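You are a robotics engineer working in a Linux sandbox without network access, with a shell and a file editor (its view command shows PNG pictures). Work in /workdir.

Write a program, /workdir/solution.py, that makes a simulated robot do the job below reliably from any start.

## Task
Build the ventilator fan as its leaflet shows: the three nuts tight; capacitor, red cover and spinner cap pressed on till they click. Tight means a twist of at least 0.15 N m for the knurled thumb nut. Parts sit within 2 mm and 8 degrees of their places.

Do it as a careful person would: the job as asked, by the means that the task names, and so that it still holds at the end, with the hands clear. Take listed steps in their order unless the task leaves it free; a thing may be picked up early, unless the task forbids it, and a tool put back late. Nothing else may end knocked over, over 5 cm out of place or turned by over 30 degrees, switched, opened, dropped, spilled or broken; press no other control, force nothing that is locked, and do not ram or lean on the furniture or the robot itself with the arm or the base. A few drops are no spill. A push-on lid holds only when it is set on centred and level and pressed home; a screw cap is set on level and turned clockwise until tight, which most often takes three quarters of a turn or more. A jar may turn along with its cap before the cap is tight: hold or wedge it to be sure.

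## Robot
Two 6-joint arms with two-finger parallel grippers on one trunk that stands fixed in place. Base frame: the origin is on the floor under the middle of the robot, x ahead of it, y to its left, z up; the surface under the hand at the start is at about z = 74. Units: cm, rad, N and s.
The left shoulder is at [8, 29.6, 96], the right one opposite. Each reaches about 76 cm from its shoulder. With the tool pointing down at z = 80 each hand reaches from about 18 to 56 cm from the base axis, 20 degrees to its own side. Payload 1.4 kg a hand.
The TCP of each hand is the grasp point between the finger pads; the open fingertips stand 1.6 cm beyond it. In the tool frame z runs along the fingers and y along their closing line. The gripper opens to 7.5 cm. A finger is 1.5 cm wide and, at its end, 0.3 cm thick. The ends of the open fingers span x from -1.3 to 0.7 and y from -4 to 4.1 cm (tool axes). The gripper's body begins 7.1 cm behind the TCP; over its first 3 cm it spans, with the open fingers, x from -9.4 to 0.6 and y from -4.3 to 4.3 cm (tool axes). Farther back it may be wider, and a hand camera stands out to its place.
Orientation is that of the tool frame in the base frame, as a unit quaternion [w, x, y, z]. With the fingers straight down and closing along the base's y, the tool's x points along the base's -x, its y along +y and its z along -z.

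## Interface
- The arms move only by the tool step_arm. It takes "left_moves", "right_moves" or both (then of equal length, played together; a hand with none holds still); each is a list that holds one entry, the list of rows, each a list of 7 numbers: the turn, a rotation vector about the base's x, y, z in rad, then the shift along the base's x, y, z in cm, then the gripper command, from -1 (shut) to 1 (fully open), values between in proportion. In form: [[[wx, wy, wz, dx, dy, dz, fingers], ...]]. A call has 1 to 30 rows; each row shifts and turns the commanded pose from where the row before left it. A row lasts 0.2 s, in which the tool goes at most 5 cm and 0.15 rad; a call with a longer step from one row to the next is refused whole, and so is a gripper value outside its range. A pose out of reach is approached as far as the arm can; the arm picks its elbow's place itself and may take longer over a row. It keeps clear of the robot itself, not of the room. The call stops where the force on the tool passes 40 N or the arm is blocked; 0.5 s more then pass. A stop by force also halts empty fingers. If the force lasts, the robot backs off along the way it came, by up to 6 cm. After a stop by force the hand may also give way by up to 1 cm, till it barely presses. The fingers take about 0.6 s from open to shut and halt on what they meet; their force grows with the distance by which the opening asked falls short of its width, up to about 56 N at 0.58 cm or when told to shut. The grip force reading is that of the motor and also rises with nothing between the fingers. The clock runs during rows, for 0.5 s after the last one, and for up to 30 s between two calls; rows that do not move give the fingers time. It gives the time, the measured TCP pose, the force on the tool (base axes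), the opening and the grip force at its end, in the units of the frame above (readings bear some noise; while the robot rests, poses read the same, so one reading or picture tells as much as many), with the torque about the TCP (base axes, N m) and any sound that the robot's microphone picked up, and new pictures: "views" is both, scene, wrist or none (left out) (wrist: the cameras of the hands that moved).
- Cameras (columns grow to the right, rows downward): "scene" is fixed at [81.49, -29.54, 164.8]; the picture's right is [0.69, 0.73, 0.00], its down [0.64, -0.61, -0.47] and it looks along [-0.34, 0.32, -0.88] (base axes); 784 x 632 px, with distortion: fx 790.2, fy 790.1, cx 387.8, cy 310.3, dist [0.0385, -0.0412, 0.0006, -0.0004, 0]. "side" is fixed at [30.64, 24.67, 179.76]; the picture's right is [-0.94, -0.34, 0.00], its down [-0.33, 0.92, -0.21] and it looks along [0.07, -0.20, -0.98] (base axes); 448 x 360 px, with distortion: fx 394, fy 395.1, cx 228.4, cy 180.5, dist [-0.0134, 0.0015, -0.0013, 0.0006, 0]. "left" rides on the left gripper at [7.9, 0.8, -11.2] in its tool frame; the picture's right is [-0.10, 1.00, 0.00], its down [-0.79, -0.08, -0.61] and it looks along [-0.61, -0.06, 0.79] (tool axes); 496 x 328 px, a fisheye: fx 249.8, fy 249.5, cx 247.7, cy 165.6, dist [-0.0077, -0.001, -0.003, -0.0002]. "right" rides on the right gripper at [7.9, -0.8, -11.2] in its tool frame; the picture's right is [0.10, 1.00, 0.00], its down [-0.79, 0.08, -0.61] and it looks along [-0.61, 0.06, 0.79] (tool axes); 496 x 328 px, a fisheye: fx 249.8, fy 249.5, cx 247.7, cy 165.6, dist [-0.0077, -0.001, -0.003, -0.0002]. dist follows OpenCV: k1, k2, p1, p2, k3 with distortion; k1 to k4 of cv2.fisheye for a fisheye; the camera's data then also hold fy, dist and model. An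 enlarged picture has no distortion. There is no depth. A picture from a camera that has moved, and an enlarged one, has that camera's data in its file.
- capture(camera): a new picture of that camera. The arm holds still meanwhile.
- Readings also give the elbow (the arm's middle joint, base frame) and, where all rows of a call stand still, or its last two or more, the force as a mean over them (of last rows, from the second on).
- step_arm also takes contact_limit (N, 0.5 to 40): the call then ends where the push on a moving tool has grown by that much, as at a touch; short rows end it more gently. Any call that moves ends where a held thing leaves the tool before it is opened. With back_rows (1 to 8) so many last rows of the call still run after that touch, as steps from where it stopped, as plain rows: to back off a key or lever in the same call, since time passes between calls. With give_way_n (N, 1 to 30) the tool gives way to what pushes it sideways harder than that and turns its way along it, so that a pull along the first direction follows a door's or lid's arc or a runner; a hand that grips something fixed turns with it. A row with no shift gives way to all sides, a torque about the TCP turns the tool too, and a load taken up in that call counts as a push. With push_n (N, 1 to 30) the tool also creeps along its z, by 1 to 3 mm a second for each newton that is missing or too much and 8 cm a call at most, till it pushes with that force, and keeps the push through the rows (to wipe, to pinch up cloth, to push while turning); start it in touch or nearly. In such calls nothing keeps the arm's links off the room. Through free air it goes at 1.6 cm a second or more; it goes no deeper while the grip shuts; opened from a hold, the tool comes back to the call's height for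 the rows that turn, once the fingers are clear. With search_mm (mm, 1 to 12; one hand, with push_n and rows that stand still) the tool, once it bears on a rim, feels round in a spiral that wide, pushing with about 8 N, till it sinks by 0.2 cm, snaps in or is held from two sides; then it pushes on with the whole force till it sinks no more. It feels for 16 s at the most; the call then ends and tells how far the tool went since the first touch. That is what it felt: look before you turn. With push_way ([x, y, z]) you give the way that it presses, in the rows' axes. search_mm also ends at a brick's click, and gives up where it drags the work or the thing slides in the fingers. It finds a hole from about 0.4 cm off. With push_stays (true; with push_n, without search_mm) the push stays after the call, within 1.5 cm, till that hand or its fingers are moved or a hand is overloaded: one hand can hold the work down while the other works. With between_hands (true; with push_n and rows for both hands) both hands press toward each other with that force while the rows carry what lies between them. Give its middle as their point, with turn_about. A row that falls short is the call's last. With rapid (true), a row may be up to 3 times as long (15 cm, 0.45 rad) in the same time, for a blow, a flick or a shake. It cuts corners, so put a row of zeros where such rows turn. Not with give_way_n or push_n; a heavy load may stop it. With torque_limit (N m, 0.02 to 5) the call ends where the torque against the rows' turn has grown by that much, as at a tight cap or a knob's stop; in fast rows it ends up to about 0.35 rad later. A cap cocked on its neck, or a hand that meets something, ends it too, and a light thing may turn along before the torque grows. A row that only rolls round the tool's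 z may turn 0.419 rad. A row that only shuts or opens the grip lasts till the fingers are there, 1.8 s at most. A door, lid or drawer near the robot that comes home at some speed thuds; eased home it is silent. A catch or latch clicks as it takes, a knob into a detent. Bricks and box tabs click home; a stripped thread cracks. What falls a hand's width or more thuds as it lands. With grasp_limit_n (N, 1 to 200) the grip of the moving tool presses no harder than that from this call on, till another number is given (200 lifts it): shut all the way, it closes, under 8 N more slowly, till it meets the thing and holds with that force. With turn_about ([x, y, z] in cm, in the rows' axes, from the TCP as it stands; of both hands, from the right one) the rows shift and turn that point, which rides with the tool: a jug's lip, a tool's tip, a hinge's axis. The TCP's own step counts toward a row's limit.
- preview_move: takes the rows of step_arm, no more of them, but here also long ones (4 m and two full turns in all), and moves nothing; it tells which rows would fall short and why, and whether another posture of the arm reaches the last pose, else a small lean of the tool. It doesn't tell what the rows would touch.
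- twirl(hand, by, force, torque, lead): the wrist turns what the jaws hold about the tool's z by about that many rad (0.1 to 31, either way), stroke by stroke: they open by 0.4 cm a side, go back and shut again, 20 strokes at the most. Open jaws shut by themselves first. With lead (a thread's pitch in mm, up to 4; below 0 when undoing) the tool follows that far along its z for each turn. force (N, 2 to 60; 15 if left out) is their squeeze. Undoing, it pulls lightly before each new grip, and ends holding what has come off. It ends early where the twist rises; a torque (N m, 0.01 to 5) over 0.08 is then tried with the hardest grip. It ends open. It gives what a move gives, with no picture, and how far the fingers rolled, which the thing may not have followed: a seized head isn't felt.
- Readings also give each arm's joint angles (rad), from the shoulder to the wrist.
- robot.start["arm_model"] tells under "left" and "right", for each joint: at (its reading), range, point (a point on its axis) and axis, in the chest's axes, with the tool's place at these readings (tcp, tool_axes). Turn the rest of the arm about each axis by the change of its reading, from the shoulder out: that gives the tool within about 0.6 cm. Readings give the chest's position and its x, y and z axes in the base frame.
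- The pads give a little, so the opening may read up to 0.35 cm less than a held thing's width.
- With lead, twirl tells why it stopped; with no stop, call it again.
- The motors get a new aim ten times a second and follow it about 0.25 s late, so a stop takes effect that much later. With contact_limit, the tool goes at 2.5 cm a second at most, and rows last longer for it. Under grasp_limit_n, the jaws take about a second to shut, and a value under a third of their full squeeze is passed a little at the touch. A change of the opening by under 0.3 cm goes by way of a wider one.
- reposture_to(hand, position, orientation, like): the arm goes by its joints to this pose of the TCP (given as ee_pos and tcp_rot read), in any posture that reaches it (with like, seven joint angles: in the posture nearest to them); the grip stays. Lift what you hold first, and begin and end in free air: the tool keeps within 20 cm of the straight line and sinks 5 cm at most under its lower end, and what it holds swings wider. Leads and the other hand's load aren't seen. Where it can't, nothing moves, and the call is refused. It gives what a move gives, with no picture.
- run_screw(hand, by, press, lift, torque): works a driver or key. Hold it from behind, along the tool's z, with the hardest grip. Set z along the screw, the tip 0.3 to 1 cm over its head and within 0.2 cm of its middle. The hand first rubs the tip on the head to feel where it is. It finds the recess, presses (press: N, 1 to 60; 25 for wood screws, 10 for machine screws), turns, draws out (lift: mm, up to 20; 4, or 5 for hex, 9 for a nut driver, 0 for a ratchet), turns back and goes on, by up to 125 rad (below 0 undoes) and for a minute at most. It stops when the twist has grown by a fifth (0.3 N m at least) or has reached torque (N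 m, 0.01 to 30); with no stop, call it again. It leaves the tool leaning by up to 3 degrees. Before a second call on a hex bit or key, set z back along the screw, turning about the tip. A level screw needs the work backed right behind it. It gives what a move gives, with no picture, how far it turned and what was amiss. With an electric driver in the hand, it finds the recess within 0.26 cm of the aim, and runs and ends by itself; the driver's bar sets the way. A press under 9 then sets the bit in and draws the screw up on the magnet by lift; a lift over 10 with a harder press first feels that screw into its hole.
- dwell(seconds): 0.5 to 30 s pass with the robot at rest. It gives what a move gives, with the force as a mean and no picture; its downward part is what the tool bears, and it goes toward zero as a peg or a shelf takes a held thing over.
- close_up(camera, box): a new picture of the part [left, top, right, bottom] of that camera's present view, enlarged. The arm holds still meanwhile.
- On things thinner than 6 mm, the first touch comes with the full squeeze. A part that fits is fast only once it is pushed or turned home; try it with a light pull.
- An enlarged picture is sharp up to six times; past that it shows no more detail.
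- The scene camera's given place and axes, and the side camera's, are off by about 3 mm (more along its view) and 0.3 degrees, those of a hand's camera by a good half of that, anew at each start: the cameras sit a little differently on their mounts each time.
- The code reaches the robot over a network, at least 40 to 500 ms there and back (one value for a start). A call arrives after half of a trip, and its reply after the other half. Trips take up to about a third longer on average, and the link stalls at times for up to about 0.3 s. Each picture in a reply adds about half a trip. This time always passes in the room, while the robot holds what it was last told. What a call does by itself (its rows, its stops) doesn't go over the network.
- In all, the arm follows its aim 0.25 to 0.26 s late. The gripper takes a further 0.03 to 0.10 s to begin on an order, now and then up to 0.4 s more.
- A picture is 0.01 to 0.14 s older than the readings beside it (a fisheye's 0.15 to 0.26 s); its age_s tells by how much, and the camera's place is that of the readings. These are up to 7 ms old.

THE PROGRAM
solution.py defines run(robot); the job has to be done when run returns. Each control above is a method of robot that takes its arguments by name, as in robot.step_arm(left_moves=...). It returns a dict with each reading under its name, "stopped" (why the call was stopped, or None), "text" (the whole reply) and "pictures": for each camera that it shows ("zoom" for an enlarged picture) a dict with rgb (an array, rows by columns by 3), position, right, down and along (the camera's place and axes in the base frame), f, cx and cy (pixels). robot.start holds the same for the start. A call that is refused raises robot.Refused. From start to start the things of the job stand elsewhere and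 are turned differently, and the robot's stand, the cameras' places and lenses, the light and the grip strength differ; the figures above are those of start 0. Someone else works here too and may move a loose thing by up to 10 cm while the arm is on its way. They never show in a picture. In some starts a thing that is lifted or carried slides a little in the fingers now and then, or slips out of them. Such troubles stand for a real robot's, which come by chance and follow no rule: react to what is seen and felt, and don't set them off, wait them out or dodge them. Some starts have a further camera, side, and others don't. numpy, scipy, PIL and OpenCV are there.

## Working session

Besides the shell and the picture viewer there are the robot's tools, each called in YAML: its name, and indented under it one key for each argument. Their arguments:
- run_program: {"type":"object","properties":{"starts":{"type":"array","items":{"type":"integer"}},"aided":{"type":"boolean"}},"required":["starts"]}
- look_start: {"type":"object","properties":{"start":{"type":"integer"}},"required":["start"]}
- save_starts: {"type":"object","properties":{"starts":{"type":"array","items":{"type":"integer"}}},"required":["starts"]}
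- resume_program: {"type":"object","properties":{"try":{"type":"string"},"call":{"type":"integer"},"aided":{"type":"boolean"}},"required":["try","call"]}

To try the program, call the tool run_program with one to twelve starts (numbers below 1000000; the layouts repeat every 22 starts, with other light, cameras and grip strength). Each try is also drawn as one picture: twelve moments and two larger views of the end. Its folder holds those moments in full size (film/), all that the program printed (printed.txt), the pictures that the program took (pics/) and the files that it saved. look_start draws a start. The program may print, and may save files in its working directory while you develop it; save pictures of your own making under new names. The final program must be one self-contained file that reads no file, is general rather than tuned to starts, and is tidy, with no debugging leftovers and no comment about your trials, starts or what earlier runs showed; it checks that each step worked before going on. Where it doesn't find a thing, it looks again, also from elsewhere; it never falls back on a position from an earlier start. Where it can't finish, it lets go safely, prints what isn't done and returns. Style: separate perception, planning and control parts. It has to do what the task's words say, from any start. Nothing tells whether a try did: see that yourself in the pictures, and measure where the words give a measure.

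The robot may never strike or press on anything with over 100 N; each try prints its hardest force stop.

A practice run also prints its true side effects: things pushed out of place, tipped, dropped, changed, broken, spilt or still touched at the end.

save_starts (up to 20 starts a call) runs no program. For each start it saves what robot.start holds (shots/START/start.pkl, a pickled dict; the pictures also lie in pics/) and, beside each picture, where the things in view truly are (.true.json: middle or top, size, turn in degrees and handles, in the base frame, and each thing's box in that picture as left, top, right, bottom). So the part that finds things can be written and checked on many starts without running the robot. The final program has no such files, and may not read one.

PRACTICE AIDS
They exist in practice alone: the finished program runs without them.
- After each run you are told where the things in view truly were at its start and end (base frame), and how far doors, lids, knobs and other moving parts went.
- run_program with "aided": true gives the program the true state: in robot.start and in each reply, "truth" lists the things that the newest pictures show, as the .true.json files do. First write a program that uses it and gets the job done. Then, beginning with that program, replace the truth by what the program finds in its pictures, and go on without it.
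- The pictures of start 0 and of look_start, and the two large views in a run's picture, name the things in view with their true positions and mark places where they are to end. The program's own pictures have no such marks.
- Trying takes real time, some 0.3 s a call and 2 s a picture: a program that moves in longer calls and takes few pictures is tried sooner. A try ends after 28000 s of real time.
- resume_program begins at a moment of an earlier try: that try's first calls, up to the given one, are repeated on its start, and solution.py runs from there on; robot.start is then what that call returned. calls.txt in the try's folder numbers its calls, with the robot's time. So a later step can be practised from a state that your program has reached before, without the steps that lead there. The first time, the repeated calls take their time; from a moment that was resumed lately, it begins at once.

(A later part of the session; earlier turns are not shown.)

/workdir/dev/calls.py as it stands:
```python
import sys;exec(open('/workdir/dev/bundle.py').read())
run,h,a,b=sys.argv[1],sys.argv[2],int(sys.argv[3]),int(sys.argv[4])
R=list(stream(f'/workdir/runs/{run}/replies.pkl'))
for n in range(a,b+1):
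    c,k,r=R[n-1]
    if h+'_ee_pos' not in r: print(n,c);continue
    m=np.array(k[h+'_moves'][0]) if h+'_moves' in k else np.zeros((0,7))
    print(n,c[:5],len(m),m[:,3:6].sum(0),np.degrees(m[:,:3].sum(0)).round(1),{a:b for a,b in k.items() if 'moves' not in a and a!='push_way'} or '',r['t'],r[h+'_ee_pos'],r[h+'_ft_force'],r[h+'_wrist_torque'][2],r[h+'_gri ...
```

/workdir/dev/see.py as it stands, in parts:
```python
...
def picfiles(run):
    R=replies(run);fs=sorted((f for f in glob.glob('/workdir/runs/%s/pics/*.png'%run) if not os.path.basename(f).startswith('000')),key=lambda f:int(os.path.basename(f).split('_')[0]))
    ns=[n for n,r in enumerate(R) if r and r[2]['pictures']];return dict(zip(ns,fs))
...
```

```bash
cd /workdir && awk '$1>=715 && $1<=900' runs/022_start339/trace.txt | cut -c1-200 | head -150
```

```text
716 1219   !! step_arm stopped in row 4 (right hand): the torque grew by the amount asked; the commanded pose is now the measured one
717 1220   turn 2.00 True True turns 6.09 w2.05 T [0.03, -0.05, -0.06] F [2.0, 2.7, -2.5] e [-0.    0.08 -0.36] frame [35.13  0.1 ] -126.3
719 1223 DONE nut cpu 88
719 1223 fit
719 1223  survey
730 1230   fit frame s0.45 sh0.46 d [-0.1  -0.12  0.  ] [ 0.  -0.  -0.4] chi0
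730 1230  room leaflet[73.6 -7.7 74. ] propeller[65.6 -6.9 74. ] collar[57.4 29.2 74. ] nut[34.  18.4 74. ] nut[36.1 37.1 74. ] missing []
730 1230  take Fitting L nut[34.  18.4 74. ] cost 0.3 tilt0 w2.2 o3.8
733 1240   fit nut s0.32 sh1.00 d [-0.42  0.14 -0.07] [-0. -0.  0.] chi1
737 1245   close_in 4 [ 0.04  0.03 -0.  ] 0.2
740 1248   fit nut s0.27 sh0.81 d [-0.04  0.09 -0.06] [-0.2 -0.5 -0. ] chi1
740 1248   fit nut s0.29 sh0.82 d [ 0.13 -0.02 -0.26] [-2.  -5.4 -0. ] chi1
740 1248  held w2.03 [ 0.01 -0.14  0.07  0.01  0.01 -0.  ]
740 1248  set_in Fitting L nut[33.2 18.8 75.4] cost 0.3 tilt0 w2.2 o3.8
741 1254   pass_gate 0.93 0.45
742 1254    fit nut s0.26 sh0.81 d [ 0.06  0.04 -0.02] [-0.2 -0.2 -0. ] chi0
742 1254    fit nut s0.27 sh0.81 d [0.01 0.09 0.01] [ 3.4  3.3 -0. ] chi1
743 1254    fit frame s0.48 sh0.33 d [-0.24 -0.18  0.01] [-0. -0.  0.] chi1
748 1262    close_in 5 [0.13 0.04 0.32] 0.2
749 1263     wiggle 6
750 1267     wiggle 9
751 1270    lower 0.45 -> False
751 1270      h 0.83 F [-3.6, 4.2, 1.4]
753 1272    fit nut s0.26 sh0.81 d [ 0.05  0.04 -0.02] [ 0.2  0.2 -0. ] chi0
753 1272    fit nut s0.27 sh0.80 d [0.01 0.09 0.01] [3.8 3.6 0. ] chi1
754 1272    fit frame s0.50 sh0.31 d [-0.15  0.06  0.01] [-0.  0. -0.] chi0
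755 1274    close_in 1 [ 0.21 -0.31  0.07] 1.2
756 1276     wiggle 6
757 1279    lower 0.45 -> True
757 1279      h 0.17 F [0.3, -1.0, -1.3]
757 1279  let_go L
759 1282  screw_on
761 1286    fit frame s0.54 sh0.36 d [ 0.22 -0.01  0.  ] [-0.  -0.   0.3] chi1
767 1294    close_in 6 [-0.03 -0.01  0.03] 0.8
767 1294   reach_nut -> 2.97
768 1297   turn 2.97 False False turns 0.47 w1.18 T [0.13, 0.12, 0.12] F [4.0, -8.1, 2.9] e [-0.12  0.03 -0.13] frame [34.98 -0.01] -126.0
771 1302  survey
784 1313   fit frame s0.43 sh0.46 d [ 0.06 -0.01  0.  ] [ 0.  -0.  -0.7] chi0
784 1313  room leaflet[73.6 -7.7 74. ] propeller[65.6 -6.9 74. ] collar[57.4 29.2 74. ] nut[36.1 37.1 74. ] missing [nut]
784 1313  SETBACK the nut is not in its place
784 1313 recover 
784 1313  find_frame False
784 1313 fit
784 1313  take Fitting L nut[36.1 37.1 74. ] cost 2.0 tilt0 w2.2 o3.8
787 1322   fit nut s0.32 sh1.00 d [-0.49  0.56 -0.05] [ 0. -0. -0.] chi2
792 1329   close_in 4 [ 0.11  0.01 -0.06] 0.3
795 1332   fit nut s0.27 sh0.79 d [ 0.02  0.07 -0.01] [-0.1 -0.1 -0. ] chi1
795 1332   fit nut s0.29 sh0.79 d [-0.03  0.08 -0.  ] [ 0.6  3.7 -0. ] chi1
795 1332  held w2.01 [-0.13 -0.11  0.07  0.   -0.   -0.  ]
795 1332  set_in Fitting L nut[35.5 37.6 75.6] cost 4.8 tilt0 w2.2 o3.8
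796 1339   pass_gate 0.93 0.45
797 1339    fit nut s0.26 sh0.80 d [ 0.05  0.04 -0.02] [-0.1 -0.1 -0. ] chi0
797 1339    fit nut s0.27 sh0.80 d [ 0.07  0.02 -0.05] [-0.3 -0.3 -0. ] chi0
798 1339    fit frame s0.50 sh0.32 d [-0.01  0.02  0.  ] [-0.   0.  -0.1] chi0
805 1350    close_in 7 [-0.01  0.12 -0.21] 1.0
806 1351     wiggle 6
807 1354     wiggle 9
808 1358    lower 0.45 -> False
808 1358      h 1.28 F [-0.6, 1.2, 5.8]
811 1361    fit nut s0.27 sh0.79 d [ 0.05  0.04 -0.02] [ 0.1  0.2 -0. ] chi0
811 1361    fit nut s0.27 sh0.80 d [ 0.07  0.02 -0.05] [-0.  0. -0.] chi0
812 1361    fit frame s0.51 sh0.32 d [-0.14 -0.01  0.  ] [-0.   0.  -0.1] chi0
817 1368    close_in 5 [-0.    0.04 -0.22] 0.4
818 1369     wiggle 6
819 1373     wiggle 9
820 1376    lower 0.45 -> False
820 1376      h 1.27 F [-2.6, 3.1, 3.6]
822 1378    fit nut s0.28 sh0.79 d [ 0.05  0.04 -0.02] [-0.  0. -0.] chi0
822 1378    fit nut s0.30 sh0.80 d [ 0.13 -0.08 -0.13] [-3.1 -2.9 -0. ] chi1
823 1378    fit frame s0.49 sh0.31 d [-0.03 -0.04  0.  ] [-0. -0.  0.] chi0
827 1384    close_in 4 [-0.   -0.04 -0.19] 0.3
828 1385     wiggle 6
829 1389     wiggle 9
830 1392    lower 0.45 -> False
830 1392      h 1.34 F [0.7, -1.3, 5.2]
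833 1395    fit nut s0.27 sh0.80 d [ 0.05  0.03 -0.01] [-0.1 -0.1 -0. ] chi0
833 1395    fit nut s0.29 sh0.80 d [ 0.06  0.01 -0.04] [-0.3 -0.3 -0. ] chi0
834 1395    fit frame s0.50 sh0.32 d [ 0.02 -0.04  0.03] [-0.  -0.  -0.1] chi0
842 1406    close_in 8 [-0.08  0.1  -0.13] 0.8
843 1408     wiggle 6
844 1411     wiggle 9
845 1414    lower 0.45 -> False
845 1414      h 1.28 F [0.5, -0.2, 5.1]
848 1417    fit nut s0.28 sh0.80 d [ 0.05  0.03 -0.02] [-0.1 -0.1 -0. ] chi0
848 1417    fit nut s0.29 sh0.82 d [ 0.08 -0.02 -0.09] [-0.6 -0.6  0. ] chi0
849 1417    fit frame s0.49 sh0.30 d [ 0.08  0.1  -0.01] [-0.   0.   0.1] chi0
855 1426    close_in 6 [-0.04  0.09 -0.15] 0.2
856 1427     wiggle 6
857 1431     wiggle 9
858 1434    lower 0.45 -> False
858 1434      h 1.26 F [-3.2, 5.0, 3.7]
860 1436    fit nut s0.29 sh0.80 d [ 0.05  0.03 -0.02] [-0.2 -0.2 -0. ] chi0
860 1436    fit nut s0.30 sh0.81 d [ 0.13 -0.09 -0.13] [-3.3 -3.2 -0. ] chi1
861 1436    fit frame s0.50 sh0.31 d [-0.09 -0.1  -0.01] [-0.  -0.  -0.1] chi0
865 1442    close_in 4 [ 0.04 -0.03 -0.06] 0.1
866 1443     wiggle 6
867 1447     wiggle 9
868 1450    lower 0.45 -> False
868 1450      h 1.30 F [-1.3, 2.4, 3.9]
871 1453    fit nut s0.29 sh0.80 d [ 0.05  0.03 -0.02] [-0.2 -0.1 -0. ] chi0
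871 1453    fit nut s0.31 sh0.82 d [ 0.08 -0.03 -0.1 ] [-0.7 -0.7 -0. ] chi0
872 1453    fit frame s0.47 sh0.29 d [0.17 0.08 0.02] [-0.   0.   0.2] chi1
879 1463    close_in 7 [-0.03  0.06 -0.08] 0.4
880 1465     wiggle 6
881 1468     wiggle 9
882 1472    lower 0.45 -> False
882 1472      h 1.29 F [-2.6, 1.3, 1.0]
885 1474    fit nut s0.31 sh0.80 d [ 0.05  0.02 -0.02] [-0. -0. -0.] chi0
885 1474    fit nut s0.31 sh0.82 d [ 0.07 -0.02 -0.08] [-0.6 -0.6  0. ] chi0
886 1474    fit frame s0.52 sh0.32 d [-0.06  0.03  0.01] [-0.   0.  -0.1] chi0
891 1482    close_in 5 [ 0.02 -0.1  -0.09] 0.2
892 1483     wiggle 6
893 1487     wiggle 9
894 1490    lower 0.45 -> False
894 1490      h 1.26 F [4.6, -6.6, 3.0]
896 1492    fit nut s0.29 sh0.82 d [ 0.05  0.01 -0.02] [-0.3 -0.3  0. ] chi0
896 1492    fit nut s0.30 sh0.81 d [ 0.06 -0.01 -0.05] [-0.6 -0.5 -0. ] chi0
897 1492    fit frame s0.50 sh0.29 d [-0.    0.05 -0.03] [-0.   0.   0.1] chi0
```

```bash
cd /workdir && cat dev/see2.py; ls runs/022_start339/pics | awk -F_ '$1>=750 && $1<=800' | tr '\n' ' '; ls runs/022_start339/film; python3 dev/calls.py 022_start339 left 755 771 | cut -c1-220
```

```text
exec(open('/workdir/dev/see.py').read().split("if __name__")[0])
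ims=[];labs=[]
for a in sys.argv[2:]:
    run,ns=a.split(':');run=[r for r in sorted(os.listdir('/workdir/runs')) if r.endswith('_start'+run)][-1];P=picfiles(run)
    for n in ns.split(','): ims.append(cv2.imread(P[int(n)])[...,::-1]);labs.append(run.split('start')[1]+':'+n)
cols=int(sys.argv[1]);sheet(ims,'see',cols,1280//cols,labs)
750_zoom.json 750_zoom.png 758_zoom.json 758_zoom.png 763_zoom.json 763_zoom.png 767_zoom.json 767_zoom.png 776_scene.json 776_scene.png 777_zoom.json 777_zoom.png 778_zoom.json 778_zoom.png 779_zoom.json 779_zoom.png 780_zoom.json 780_zoom.png 781_zoom.json 781_zoom.png 782_zoom.json 782_zoom.png 783_zoom.json 783_zoom.png 784_zoom.json 784_zoom.png 785_zoom.json 785_zoom.png 788_zoom.json 788_zoom.png 795_zoom.json 795_zoom.png 797_zoom.json 797_zoom.png 798_zoom.json 798_zoom.png 00_0s.png
01_69s.png
02_173s.png
03_273s.png
04_427s.png
05_650s.png
06_997s.png
07_1230s.png
08_1382s.png
09_1701s.png
10_2319s.png
11_2602s.png
755 step_ 3 [-0.23  0.33 -0.51] [-0.3 -0.3  0.1]  1274.2 [33.33, -7.52, 83.68] [9.6, -11.9, -0.5] -0.04 2.03 
756 step_ 3 [ 0.01 -0.01 -1.08] [ 0.  0. -0.]  1275.5 [33.42, -7.55, 83.35] [6.2, -8.4, 3.6] 0.0 2.03 
757 step_ 14 [-0. -0.  0.] [0. 0. 0.]  1279.0 [33.42, -7.55, 82.61] [0.3, -1.0, -1.3] -0.03 2.03 
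758 step_ 2 [0. 0. 0.] [0. 0. 0.]  1280.3 [33.46, -7.54, 82.62] [1.3, -1.0, -1.1] 0.0 3.63 
759 step_ 5 [-0.02  0.    3.1 ] [ 0.1  0.1 -0. ]  1282.1 [33.68, -7.76, 86.23] [6.4, -9.6, 1.5] -0.06 3.63 
760 step_ 12 [-0.26  0.32 -0.6 ] [-4.2  4.1 59.9]  1285.5 [33.13, -7.21, 85.19] [7.2, -10.4, 0.0] -0.09 3.37 
761 close_up
762 step_ 3 [ 0.47 -0.24 -0.56] [-0.3 -0.8  0.5]  1287.2 [33.5, -7.53, 85.0] [-0.2, 0.2, 0.3] -0.01 3.37 
763 step_ 3 [ 0.13  0.04 -0.46] [ 0.3 -0.   0.3]  1288.5 [33.73, -7.57, 84.84] [-0.4, 0.5, 0.8] -0.01 3.37 
764 step_ 3 [-0.01  0.07 -0.42] [ 0. -0.  0.]  1289.8 [33.75, -7.55, 84.42] [0.0, -1.3, 0.2] -0.02 3.37 
765 step_ 3 [ 0.    0.06 -0.4 ] [ 0. -0.  0.]  1291.1 [33.75, -7.49, 83.95] [-1.1, 1.1, 0.2] 0.0 3.37 
766 step_ 3 [-0.03 -0.01 -0.39] [-0.  0. -0.]  1292.5 [33.79, -7.5, 83.7] [-0.7, 0.6, 1.5] -0.02 3.37 
767 step_ 3 [-0.05  0.01 -0.53] [-0.  0. -0.]  1293.8 [33.72, -7.46, 83.14] [-0.1, 0.0, 1.4] 0.05 3.37 
768 step_ 13 [-0.18 -0.69 -0.19] [   8.8  -14.  -169.1] {'torque_limit': 0.26, 'rapid': True} 1297.3 [33.69, -8.17, 83.52] [4.0, -8.1, 2.9] 0.12 1.18 
769 step_ 2 [0. 0. 0.] [0. 0. 0.]  1298.6 [33.57, -8.12, 83.3] [-0.1, 0.5, 1.1] 0.03 3.39 
770 step_ 5 [ 0.11 -0.02  3.26] [-0.2  0.1 -0. ]  1300.3 [33.6, -8.03, 85.18] [0.7, -0.6, -1.4] 0.03 3.39 
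771 step_ 3 [ 0.07 -0.13  1.37] [-1.  -0.4  0.1]  1301.6 [33.77, -8.19, 86.83] [2.2, -2.5, -0.8] 0.03 3.39 
```

```bash
cd /workdir && for r in runs/022_*; do echo "$r snaps $(grep -c 'heard: snap' $r/trace.txt) pops $(grep -c 'heard: pop' $r/trace.txt) thuds $(grep -c thud $r/trace.txt) | $(grep -B3 'DONE nut' $r/trace.txt | grep 'turn ' | grep 'True True turns' | awk '{print $8}' | tr '\n' ' ') | end $(tail -1 $r/trace.txt | cut -c1-60)"; done; grep -n "SETBACK\|!!.*force" runs/022_start337/trace.txt | cut -c1-200
```

```text
runs/022_start329 snaps 3 pops 0 thuds 0 | 6.10 6.12 6.15  | end 1465 2250  misfit -> 0.07 0.01
runs/022_start330 snaps 3 pops 0 thuds 0 | 6.09 6.10 6.10  | end 868 1439  misfit -> -0.05 0.01
runs/022_start331 snaps 3 pops 0 thuds 0 | 6.10 6.11 6.10  | end 998 1735  misfit -> 0.09 0.00
runs/022_start332 snaps 3 pops 0 thuds 0 | 6.10 6.11 6.10  | end 983 1817  misfit -> -0.01 0.01
runs/022_start334 snaps 3 pops 0 thuds 0 | 6.09 6.10 6.10  | end 933 1825  misfit -> 0.08 0.01
runs/022_start335 snaps 3 pops 0 thuds 0 | 6.09 6.13 6.10  | end 914 1499  misfit -> -0.04 0.01
runs/022_start336 snaps 3 pops 0 thuds 0 | 6.09 6.11 6.10  | end 931 1520  misfit -> -0.01 0.01
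runs/022_start337 snaps 3 pops 0 thuds 0 | 6.09 6.10 6.11  | end 1025 1586  misfit -> 0.02 0.00
runs/022_start338 snaps 3 pops 0 thuds 0 | 6.09 6.11 6.12  | end 943 1635  misfit -> -0.11 0.01
runs/022_start339 snaps 2 pops 0 thuds 0 | 6.09  | end 
runs/022_start346 snaps 3 pops 0 thuds 0 | 6.09 6.10 6.11  | end 891 1552  misfit -> 0.02 0.01
runs/022_start351 snaps 3 pops 0 thuds 0 | 6.10 6.10 6.10  | end 945 1605  misfit -> 0.06 0.01
128:179 278      !! step_arm stopped in row 6 (left hand): the force on the tool passed its limit at 40 N (the readings are from after the stop); the commanded pose is now the measured one left hand o
339:433 634   SETBACK the bearing is not where it was
506:674 1005  SETBACK the nut is not in its place
```

```bash
cd /workdir && awk '$1>=625 && $1<=720' runs/022_start337/trace.txt | cut -c1-180 | head -90; echo ------; awk '$1>=165 && $1<=190' runs/022_start337/trace.txt | cut -c1-330
```

```text
625 944   !! step_arm stopped in row 9 (left hand): the torque grew by the amount asked; the commanded pose is now the measured one
626 945   turn 2.00 True True turns 6.08 w2.05 T [0.04, 0.07, -0.02] F [-0.2, 0.4, -1.6] e [ 0.12  0.05 -0.28] frame [35.09 -0.06] -25.1
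628 946   fit frame s0.45 sh0.37 d [-0.01 -0.    0.05] [-0.   0.   0.3] chi1
630 949   !! step_arm stopped in row 4 (left hand): the torque grew by the amount asked; the commanded pose is now the measured one
631 950   turn 2.00 True True turns 6.09 w2.04 T [0.02, 0.13, -0.08] F [1.9, -1.2, -1.5] e [ 0.15  0.01 -0.27] frame [35.08 -0.06] -24.8
633 952 DONE nut cpu 76
633 952 fit
633 952  take Fitting L nut[ 33.  -10.2  74. ] cost 0.5 tilt0 w2.2 o3.8
635 959   fit nut s0.39 sh1.00 d [-0.27 -0.25 -0.06] [-0.  0.  0.] chi0
639 964   close_in 4 [-0.09 -0.01  0.17] 0.1
642 966   fit nut s0.37 sh0.86 d [-0.01  0.03  0.03] [-0.9  0.  -0. ] chi0
642 966  held w2.08 [-0.02 -0.04 -0.2   0.02 -0.   -0.  ]
642 966  set_in Fitting L nut[ 32.6 -10.3  75.3] cost 0.5 tilt0 w2.2 o3.8
643 974   pass_gate 0.93 0.45
644 974    fit nut s0.33 sh0.87 d [-0.   -0.01 -0.01] [0.  0.4 0. ] chi0
644 974    fit nut s0.34 sh0.87 d [-0.04  0.    0.08] [-0.2 -2.1  0. ] chi0
645 974    fit frame s0.43 sh0.23 d [ 0.   -0.04 -0.02] [-0.   0.  -0.2] chi0
649 979    close_in 4 [-0.02  0.03  0.06] 0.2
650 980    lower 0.45 -> True
650 980      h 0.45 F [0.5, -0.5, 1.9]
650 980  let_go L
652 983  screw_on
654 986    fit frame s0.49 sh0.34 d [ 0.13  0.04 -0.09] [-0.  -0.   0.1] chi2
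659 992    close_in 5 [ 0.01  0.17 -0.01] 0.2
659 992   reach_nut -> 2.97
660 996   turn 2.97 False False turns 0.47 w0.00 T [0.07, 0.12, 0.05] F [2.4, -3.2, 1.9] e [-0.17  0.15  0.09] frame [35.21 -0.07] -24.9
662 998  survey
674 1005   fit frame s0.50 sh0.49 d [ 0.11 -0.1  -0.01] [-0.  -0.  -0.4] chi0
674 1005  room leaflet[72.9 -7.8 74. ] propeller[64.1 -0.9 74. ] nut[68.  18.4 74. ] collar[57.  25.9 74. ] nut[37.  10.6 75.1] T89? missing []
674 1005  SETBACK the nut is not in its place
674 1005 recover 
674 1005  find_frame False
674 1005 fit
674 1005  reconsider nut[37.  10.6 75.1] T89
674 1005   hover [37.7  10.48 75.06] 22 0.00
677 1012   fit board s0.47 sh0.82 d [-0.01 -0.07  0.04] [ 0. -0. -0.] chi0
679 1012    fit nut s0.40 sh1.00 d [-0.03  0.02  0.05] [-0.  -0.1  0. ] chi0
679 1012   search L [37.7  10.48 75.06] 4.76 [nut] -> [nut[38.7 10.3 75.1] T90]
679 1012   hover [37.99 10.44 75.08] 22 0.90
681 1017   fit board s0.43 sh0.91 d [ 0.18 -0.07  0.07] [ 0.1  0.  -0. ] chi2
682 1017   fit nut s0.34 sh1.00 d [-0.   -0.01  0.07] [-0.  -0.1  0.5] chi0
684 1017    fit nut s0.34 sh1.00 d [-0.04 -0.02  0.07] [-0.  -0.  -0.1] chi0
684 1017   search L [37.99 10.44 75.08] 4.76 [nut] -> [nut[38.7 10.3 75.1] T90]
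684 1017  take Errand L nut[68.  18.4 74. ] cost 1.1 tilt34 w2.2 o3.8
686 1023   fit nut s0.43 sh0.74 d [-0.25  0.44 -0.12] [ 0. -0.  0.] chi1
692 1030   close_in 5 [-0.02  0.02 -0.02] 0.3
695 1033   fit nut s0.31 sh0.89 d [-0.03  0.05 -0.09] [0.2 0.6 0. ] chi1
695 1033   fit nut s0.31 sh0.89 d [-0.01  0.05 -0.1 ] [0.1 0.6 0. ] chi0
695 1033  held w2.05 [ 0.02 -0.08  0.11 -0.   -0.01 -0.  ]
695 1033  put_down L [45.5 31.  74. ]
697 1038   fit nut s0.30 sh0.89 d [-0.01  0.04 -0.  ] [0. 0. 0.] chi0
697 1038   fit nut s0.30 sh0.89 d [-0.01  0.04 -0.  ] [0. 0. 0.] chi0
699 1040   close_in 2 [ 0.05  0.   -0.01] 0.1
700 1042   let_go L
703 1044   fit nut s0.39 sh1.00 d [ 0.08 -0.04  0.08] [ 0.1 -0.3 -0. ] chi1
703 1044  take Fitting L nut[45.6 31.  74. ] cost 0.3 tilt0 w2.2 o3.8
705 1049   fit nut s0.35 sh1.00 d [ 0.09  0.08 -0.05] [ 0.1  0.  -0. ] chi0
709 1054   close_in 4 [ 0.16  0.   -0.02] 0.6
712 1056   fit nut s0.38 sh0.83 d [-0.07  0.05 -0.08] [-0.1  1.2 -0. ] chi1
712 1056  held w2.06 [-0.16 -0.06  0.1  -0.   -0.01  0.  ]
712 1056  set_in Fitting L nut[45.5 31.1 75.2] cost 0.3 tilt0 w2.2 o3.8
713 1062   pass_gate 0.93 0.45
714 1062    fit nut s0.40 sh0.84 d [ 0.03  0.03 -0.03] [ 1.  1. -0.] chi0
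715 1062    fit frame s0.44 sh0.36 d [ 0.04  0.07 -0.02] [ 0.  -0.  -0.2] chi0
720 1068    close_in 5 [ 0.04 -0.17  0.32] 0.1
------
165 259   fit fuse carrier s0.54 sh1.00 d [-0.01 -0.08 -0.18] [ 0.5 -0.1 -0.4] chi2
169 264   close_in 4 [ 0.19 -0.05  0.17] 0.6
172 266   fit fuse carrier s0.48 sh0.51 d [-0.06  0.02 -0.09] [ 0.1 -0.7 -0.8] chi9
172 266  held w1.09 [-0.1  -0.02 -0.08 -0.    0.02  0.01]
172 266  set_in Fitting L carrier[43.9 34.2 75.3] cost 1.8 tilt0 w1.2 o2.8
173 273   pass_gate 0.57 -0.00
174 273    fit fuse carrier s0.49 sh0.51 d [0. 0. 0.] [ 0.3  0.5 -0.2] chi0
175 273    fit frame s0.44 sh0.80 d [ 0.33 -0.72  0.24] [-0.  -0.  -0.1] chi16
177 275    close_in 2 [ 0.07 -0.03  0.59] 0.2
178 276     wiggle 6
179 278      !! step_arm stopped in row 6 (left hand): the force on the tool passed its limit at 40 N (the readings are from after the stop); the commanded pose is now the measured one left hand out of reach, approached as far as the arm can: row 5 (row 5: the arm can't take that pose from this posture; short by 0.3 cm and 0.0 r
179 278    lower -0.00 -> True
179 278      h -0.97 F [-5.6, 6.0, 1.7]
179 278  let_go L
184 283    fit frame s0.36 sh0.79 d [-0.63  0.56 -0.06] [ 0.  -0.  -0.4] chi10
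185 283    fit fuse carrier s0.54 sh0.91 d [-0.04 -0.05  0.4 ] [1.5 1.7 0.2] chi2
185 283   misfit -> 0.40 0.04
185 283   press_home 0.40 6
```

```bash
cd /workdir && python3 dev/see2.py 3 339:753,754,761,796,797,798 2>&1 | tail -3
```

```text
    for n in ns.split(','): ims.append(cv2.imread(P[int(n)])[...,::-1]);labs.append(run.split('start')[1]+':'+n)
                                                  ~^^^^^^^^
KeyError: 796
```

```bash
cd /workdir && cat dev/see.py | head -30; python3 - <<'E'
import os
exec(open('/workdir/dev/see.py').read().split("if __name__")[0])
P=picfiles('022_start339')
print([k for k in P if 735<k<830])
E
```

```text
# see.py run name call... : pictures of these calls (the picture taken at or just before), and truth
exec(open('/workdir/dev/lib.py').read())
def stream(path):
    with open(path,'rb') as f:
        while True:
            try: yield pickle.load(f)
            except EOFError: return
def replies(run): return [None]+list(stream('/workdir/runs/%s/replies.pkl'%run))
def picfiles(run):
    R=replies(run);fs=sorted((f for f in glob.glob('/workdir/runs/%s/pics/*.png'%run) if not os.path.basename(f).startswith('000')),key=lambda f:int(os.path.basename(f).split('_')[0]))
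    ns=[n for n,r in enumerate(R) if r and r[2]['pictures']];return dict(zip(ns,fs))
def truths(run,name):
    last=None
    for n,r in enumerate(replies(run)):
        if r and r[2].get('truth'):
            T=r[2]['truth'];T=T['things'] if isinstance(T,dict) else T
            yield n,[(t['centre'],t.get('tilt'),t.get('yaw')) for t in T if name in t['name']]
if __name__=='__main__':
    run,name=sys.argv[1:3];P=picfiles(run);ns=[]
    for a in sys.argv[3:]:
        lo,hi=map(int,a.split('-')) if '-' in a else (int(a),int(a));ns+=[n for n in P if lo<=n<=hi]
    sheet([cv2.imread(P[n])[...,::-1] for n in ns],'see',cols=min(4,len(ns)) if len(ns)!=6 else 3,size=320 if len(ns)>3 and len(ns)!=6 else 420,labels=ns)
    if name!='-':
        for n,t in truths(run,name):
            if n in ns: print(n,t)
[740, 742, 743, 753, 754, 761, 775, 776, 777, 778, 779, 780, 781, 782, 783, 784, 787, 795, 797, 798, 811, 812, 822, 823]
```

```bash
cd /workdir && python3 dev/see2.py 3 339:753,754,761,797,798,812 337:644,645,654
```

```text
(no output)
```

View /workdir/v/see.jpg

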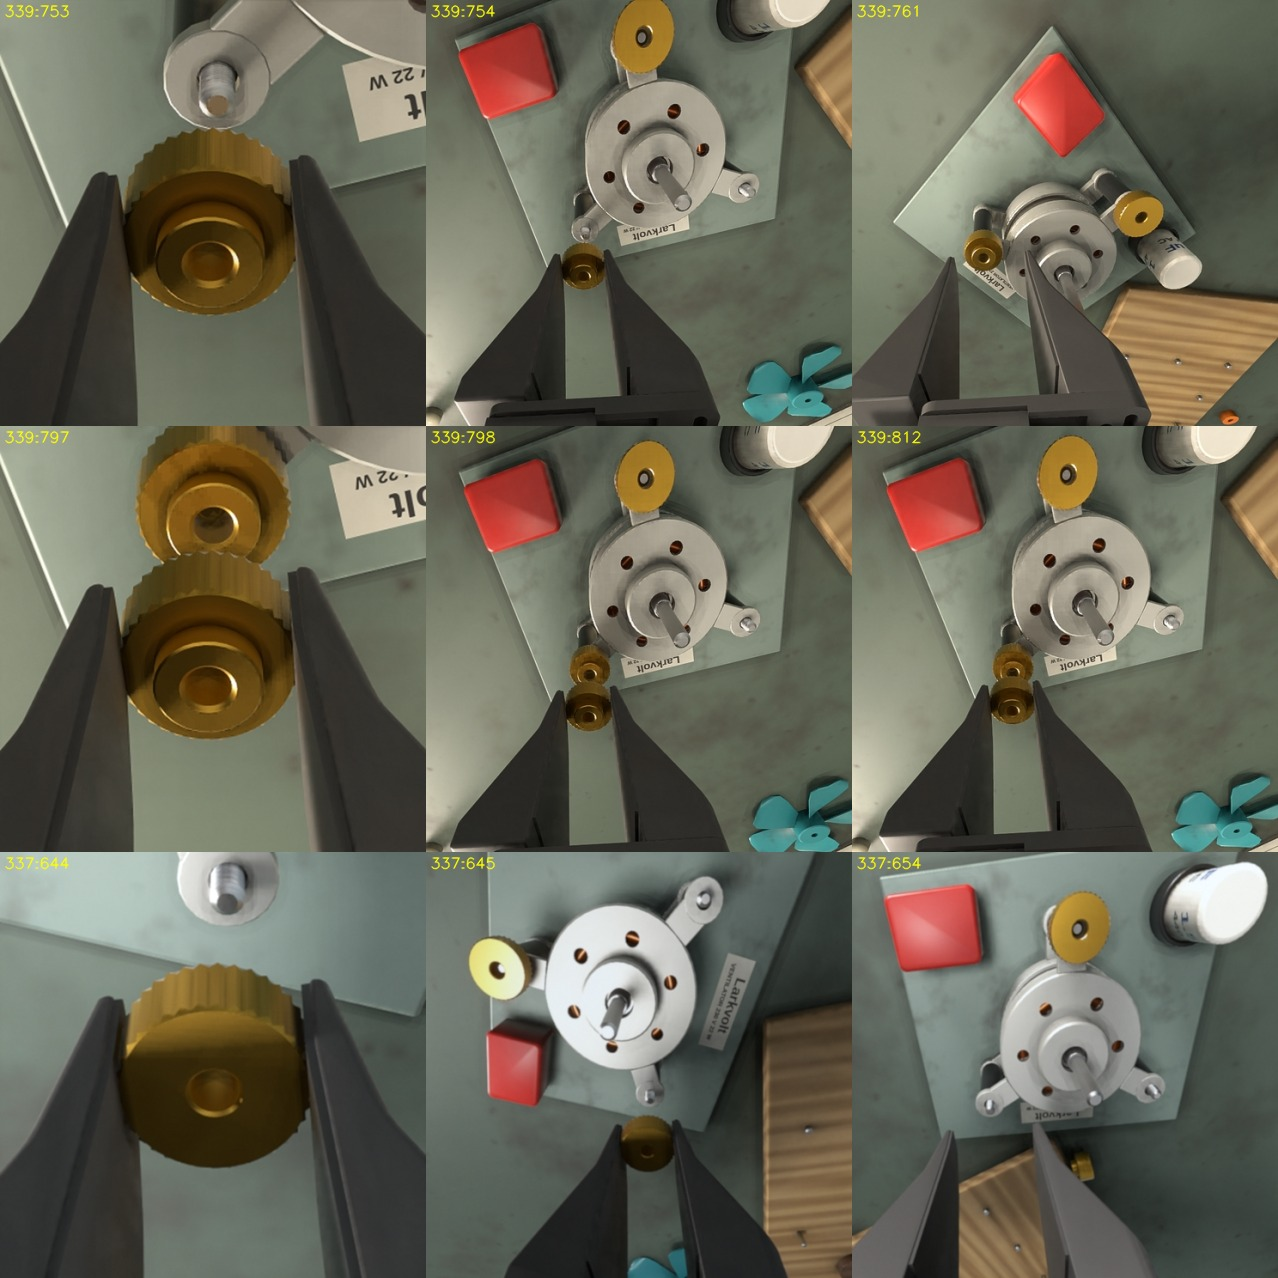

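```bash
cd /workdir && cat src/d_parts.py | sed -n 1,198p
```

```text
# ======================================================================================
# Models: the fan's parts. Each has its origin in the middle of its underside
# ======================================================================================

STUDS = [4.8 * np.array([np.cos(a), np.sin(a)]) for a in np.radians([-90, 30, 150])]
CLIP, HOLDER, ROTOR_FOOT = (-6.2, -4.8), (5.8, -5.2), 1.13


def sleeve(bore, radius, low, high, colour, x=0.0, y=0.0, chamfer=0.0, **options):
    profile = [(bore, low), (radius, low), (radius, high), (bore, high)]
    if chamfer:
        profile[2:] = [(radius, high), (bore + chamfer, high), (bore, high - chamfer)]
    return Lathe(profile, colour, x, y, **options)


def ears(low, high, bore, colour):
    solids = []
    for x, y in STUDS:
        solids.append(sleeve(bore, 0.75, low, high, colour, x, y))
        solids.append(Box((1.2, 1.1, high - low), (0.8 * x, 0.8 * y, (low + high) / 2), colour,
                          np.arctan2(y, x), weight=0))
    return solids


class Kind:
    """What all things of one sort share.

    patch is what catches the eye: its colour, its width and the height of its middle. period is the turn
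    about z after which they look the same (0 for any turn). bands are the places for the fingers: the
    width there, and from which height to which. contrast is under 1 where its edges show faintly.
    """

    def __init__(self, name, solids, patch, period=0.0, bands=(), two_ended=False, contrast=1.0):
        self.name, self.solids, self.patch, self.contrast = name, solids, patch, contrast
        self.period, self.bands, self.two_ended = period, bands, two_ended
        self.outline = Body(solids).outline()
        self.height, self.radius = self.outline[:, 2].max(), norm(self.outline[:, :2]).max()
        self.middle = EZ * self.height / 2
        self.cloud = np.vstack([solid.cloud() for solid in solids])


HOLDER_BLOCK = Box((3.18, 2.2, 0.97), (*HOLDER, 1.185), "brown", bevel=0.03)
FRAME = Kind("frame", [
    Box((17, 15, 0.3), (0, 0, 0.55), "plate", bevel=0.08),
    Box((5.0, 1.6, 0.01), (0, 5.83, 0.705), "white"),
    Lathe([(2.75, 0.7), (3.34, 0.7), (3.34, 2.85), (3.03, 2.85), (3.03, 2.4), (2.75, 2.4)], "grey", blind=[0]),
    sleeve(1.54, 2.75, 0.7, 0.9, "grey", blind=[0, 1]),
    Lathe([(1.21, 0.7), (1.54, 0.7), (1.54, 1.79), (1.29, 1.79), (1.21, 1.71)], "grey", blind=[0, 1]),
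    sleeve(0.58, 1.21, 0.7, 1.2, "grey", blind=[0, 1]),
    sleeve(1.28, 1.53, 0.7, 2.1, "black", *CLIP, chamfer=0.13),
    HOLDER_BLOCK,
    Box((2.48, 1.3, 0.01), (*HOLDER, 1.675), "brown"),
    *ears(0.7, 1.4, 0.0, "grey"),
    *(Lathe([(0, 1.4), (0.22, 1.4), (0.22, 6.55), (0.1, 6.7), (0, 6.7)], "steel", *stud) for stud in STUDS),
    sleeve(0, 0.5, 0, 0.4, "grey", weight=0),
], ("grey", 6.7, 1.8), 2 * np.pi, [(6.7, 1.3, 2.85)])
BOARD = Kind("board", [
    Box((27.05, 16.25, 1.2), (0, 0, 0.6), "wood", bevel=0.1),
    sleeve(0.48, 1.58, 1.2, 2.05, "brown", 10.5),
    *(sleeve(0, 0.2, 1.2, 2.7, "steel", 5.1, y) for y in (-5.4, 0, 5.4)),
    *(sleeve(0, 0.22, 1.2, 1.7, "steel", *at) for at in ((-5.7, -5.4), (-5.7, 0), (-5.7, 5.4), (-0.3, 5.4))),
], ("wood", 20, 1.0), 2 * np.pi)
LEAFLET = Kind("leaflet", [
    Sheet([(0, -21, 0), (0, 21, 0), (15.3, 21, 25.7), (15.3, -21, 25.7), (0, -21, 0)], "white"),
    Sheet([(0, -21, 0), (19.5, -21, 0), (19.5, 21, 0), (0, 21, 0)], "white"),
], ("white", 35, 13), 2 * np.pi)
CAPACITOR = Kind("capacitor", [
    Lathe([(0, 0), (1.26, 0), (1.26, 2.1), (1.26, 3.9), (1.26, 4.83), (1.12, 5.0), (0, 5.0)],
          ["white", "blank", "print", "white", "white", "white", "white"], blind=[2, 3]),
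], ("white", 3.2, 2.5), bands=[(2.5, 2.2, 4.8)])
FUSE = Kind("fuse carrier", [
    Box((2.4, 1.2, 2.0), (0, 0, 1.0), "blank", bevel=0.1),
    Box((1.7, 0.8, 0.1), (0, 0, 1.95), "print", weight=0),
], ("white", 2.2, 1.0), np.pi, [((2.4, 1.2), 0.85, 2.0)])
COVER = Kind("red cover", [
    Box((3.9, 2.9, 3.1), (0, 0, 1.55), "red", bevel=0.25),
], ("red", 4.0, 1.55), np.pi, [((3.9, 2.9), 1.0, 2.9)])
TUBE = Kind("tube", [
    sleeve(0.27, 0.6, 0, 4.0, "black", chamfer=0.08),
], ("black", 2.0, 2.0), bands=[(1.2, 1.5, 4.0)], two_ended=True)
BEARING = Kind("bearing", [
    Lathe([(0.42, 0), (0.6, 0), (0.95, 0), (1.2, 0), (1.2, 0.75), (1.15, 0.8), (0.95, 0.8), (0.6, 0.8), (0.47, 0.8),
           (0.42, 0.75)], ["steel", "red", "steel", "steel", "steel", "steel", "red", "steel", "steel", "steel"]),
], ("red", 2.2, 0.7), bands=[(2.4, 0.3, 0.8)], two_ended=True)
STATOR = Kind("stator", [
    sleeve(1.75, 3.0, 0.78, 3.02, "steel"),
    Lathe([(1.9, 3.05), (2.6, 3.05), (2.61, 3.44), (2.5, 3.7), (2.25, 3.8), (2.0, 3.7), (1.89, 3.44)], "copper",
          smooth=range(7), blind=[0, 1]),
    sleeve(1.9, 2.6, 0, 0.75, "copper", weight=0),
], ("copper", 6.0, 3.2), bands=[(6.0, 1.6, 3.0)], two_ended=True)
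ROTOR = Kind("rotor", [
    sleeve(0, 0.39, 0, 1.46, "steel", blind=[2]),
    sleeve(0, 1.636, 1.46, 3.47, "steel"),
    sleeve(0, 0.39, 3.47, 6.27, "steel"),
    Lathe([(0, 6.27), (0.288, 6.27), (0.288, 9.9), (0.2, 10), (0, 10)], "steel"),
], ("steel", 3.3, 2.5), bands=[(0.78, 4.7, 6.2), (0.58, 6.7, 9.8)], contrast=0.7)
SPACER = Kind("nylon spacer", [
    sleeve(0.42, 0.75, 0, 1.0, "white", chamfer=0.06),
], ("white", 1.5, 0.5), bands=[(1.5, 0.25, 1.0)], two_ended=True)
SHIELD = Kind("end shield", [
    sleeve(1.2, 3.35, 0, 1.57, "grey", blind=[0, 3]),
    sleeve(0.57, 1.58, 1.57, 2.75, "grey", blind=[0]),
    *ears(1.25, 1.6, 0.28, "grey"),
], ("grey", 6.7, 1.3), 2 * np.pi / 3, [(3.16, 1.8, 2.75)])
NUT = Kind("nut", [
    Lathe([(0.26, 0), (0.7, 0), (0.7, 0.48), (1.063, 0.48), (1.063, 1.4), (0.29, 1.4), (0.26, 1.37)], "brass"),
], ("brass", 2.2, 0.9), bands=[(2.16, 0.48, 1.4)])
COLLAR = Kind("collar", [
    sleeve(0.315, 0.9, 0, 0.9, "orange", chamfer=0.05),
], ("orange", 1.8, 0.5), bands=[(1.8, 0.2, 0.9)], two_ended=True)
BLADE = [(1.3, -0.58, 0.25), (3.73, -1.73, 0.25), (4.95, -2.12, 0.25), (5.83, -1.6, 0.25), (6.2, 0, 0.7),
         (5.83, 1.6, 1.15), (4.95, 2.12, 1.15), (3.73, 1.73, 1.15), (1.3, 0.58, 1.15)]
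PROPELLER = Kind("propeller", [
    Lathe([(0.31, 0), (1.49, 0), (1.49, 2.12), (1.41, 2.2), (0.31, 2.2)], "teal"),
    *(Sheet(carry(upright(0, 0, 0, k * 2 * np.pi / 5), BLADE), "teal") for k in range(5)),
], ("teal", 11.0, 0.9), 2 * np.pi / 5, [(3.0, 1.35, 2.2)])
CAP = Kind("spinner cap", [
    Lathe([(0.3, 0.08), (0.38, 0), (1.1, 0), (1.1, 1.18), (0.92, 1.58), (0.42, 2.02), (0, 2.02), (0, 0.7), (0.3, 0.7)],
          "white", smooth=[0, 3, 4, 5], blind=[8]),
], ("white", 2.2, 0.9), bands=[(2.2, 0.25, 1.18)])


class Thing(Body):
    """One thing in the room.

    error is how far off its place may be, and rival another pose that would have looked the same.
    fitted are the parts that it bears; misses counts the failed tries to take it.
    """

    def __init__(self, kind, at, error=0.6):
        super().__init__(kind.solids, at)
        self.kind, self.error, self.fitted = kind, error, []
        self.rival, self.doubtful, self.misses = None, False, 0

    @property
    def middle(self):
        return carry(self.at, self.kind.middle)

    @property
    def tilt(self):
        return angle_between(self.at[:3, 2], EZ)

    def outline(self):
        return carry(self.at, self.kind.outline)

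    def end_for_end(self):
        """The pose in which the thing would lie the other way round."""
        across = EY if abs(self.at[2, 1]) > 0.7 else EX
        return self.at @ turned(np.eye(4), np.pi * across, self.kind.middle)

    def change_to(self, kind):
        """Makes it a thing of another kind, about the same middle."""
        self.at = self.at @ pose(None, self.kind.middle - kind.middle)
        self.kind, self.solids = kind, kind.solids

    def move_to(self, at):
        for part in self.fitted:
            part.at = at @ inverse(self.at) @ part.at
        self.at = at


class Step:
    """A part's place on the frame.

    gates are its heights where it meets what guides it in. leans are those that the hand may have, short is
    how far over its seat the fingers may leave it, and rim the opening at which they can press on its top.
    """

    def __init__(self, kind, place, gates, rim, period=0.0, leans=(0.0,), short=0.0, on_shaft=False, clicks=False):
        self.kind, self.place, self.gates = kind, pose(None, place), [gate - place[2] for gate in gates]
        self.rim, self.period, self.leans, self.short = rim, period, leans, short
        self.on_shaft, self.clicks = on_shaft, clicks
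        self.fitter, self.done = None, False


def leaflet():
    foot, shoulder, tip = ROTOR_FOOT, ROTOR_FOOT + 6.27, ROTOR_FOOT + 10
    return [
        Step(CAPACITOR, (*CLIP, 0.8), [2.1], 0.6, clicks=True),
        Step(FUSE, (*HOLDER, 1.1), [1.67], 0.2, np.pi),
        Step(COVER, (*HOLDER, 0.7), [3.1, 1.67], 1.0, np.pi, clicks=True),
        *(Step(TUBE, (*stud, 1.4), [6.7], 0.7, short=0.5) for stud in STUDS),
        Step(BEARING, (0, 0, 1.2), [1.79], 1.5, short=0.5),
        Step(STATOR, (0, 0, 1.62), [2.85, 2.07], 4.3),
        Step(ROTOR, (0, 0, foot), [3.98, 3.2, 2.0], 0.1, leans=degrees(-35, 55)),
        Step(SPACER, (0, 0, foot + 3.47), [tip, shoulder], 1.0, short=1.0, on_shaft=True),
        Step(BEARING, (0, 0, foot + 4.47), [tip, shoulder], 1.5, short=0.5, on_shaft=True),
        Step(SHIELD, (0, 0, 4.17), [tip - 1.4, 5.45], 2.0, 2 * np.pi / 3, on_shaft=True),
        *(Step(NUT, (*stud, 5.77), [6.7], 1.2) for stud in STUDS),
        Step(COLLAR, (0, 0, shoulder), [tip], 1.0, short=0.5, on_shaft=True),
        Step(PROPELLER, (0, 0, shoulder + 0.9), [tip], 1.6, on_shaft=True),
        Step(CAP, (0, 0, shoulder + 3.1), [tip], 0.9, on_shaft=True, clicks=True),
    ]


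KIT = [BOARD, FRAME] + [step.kind for step in leaflet()]
```

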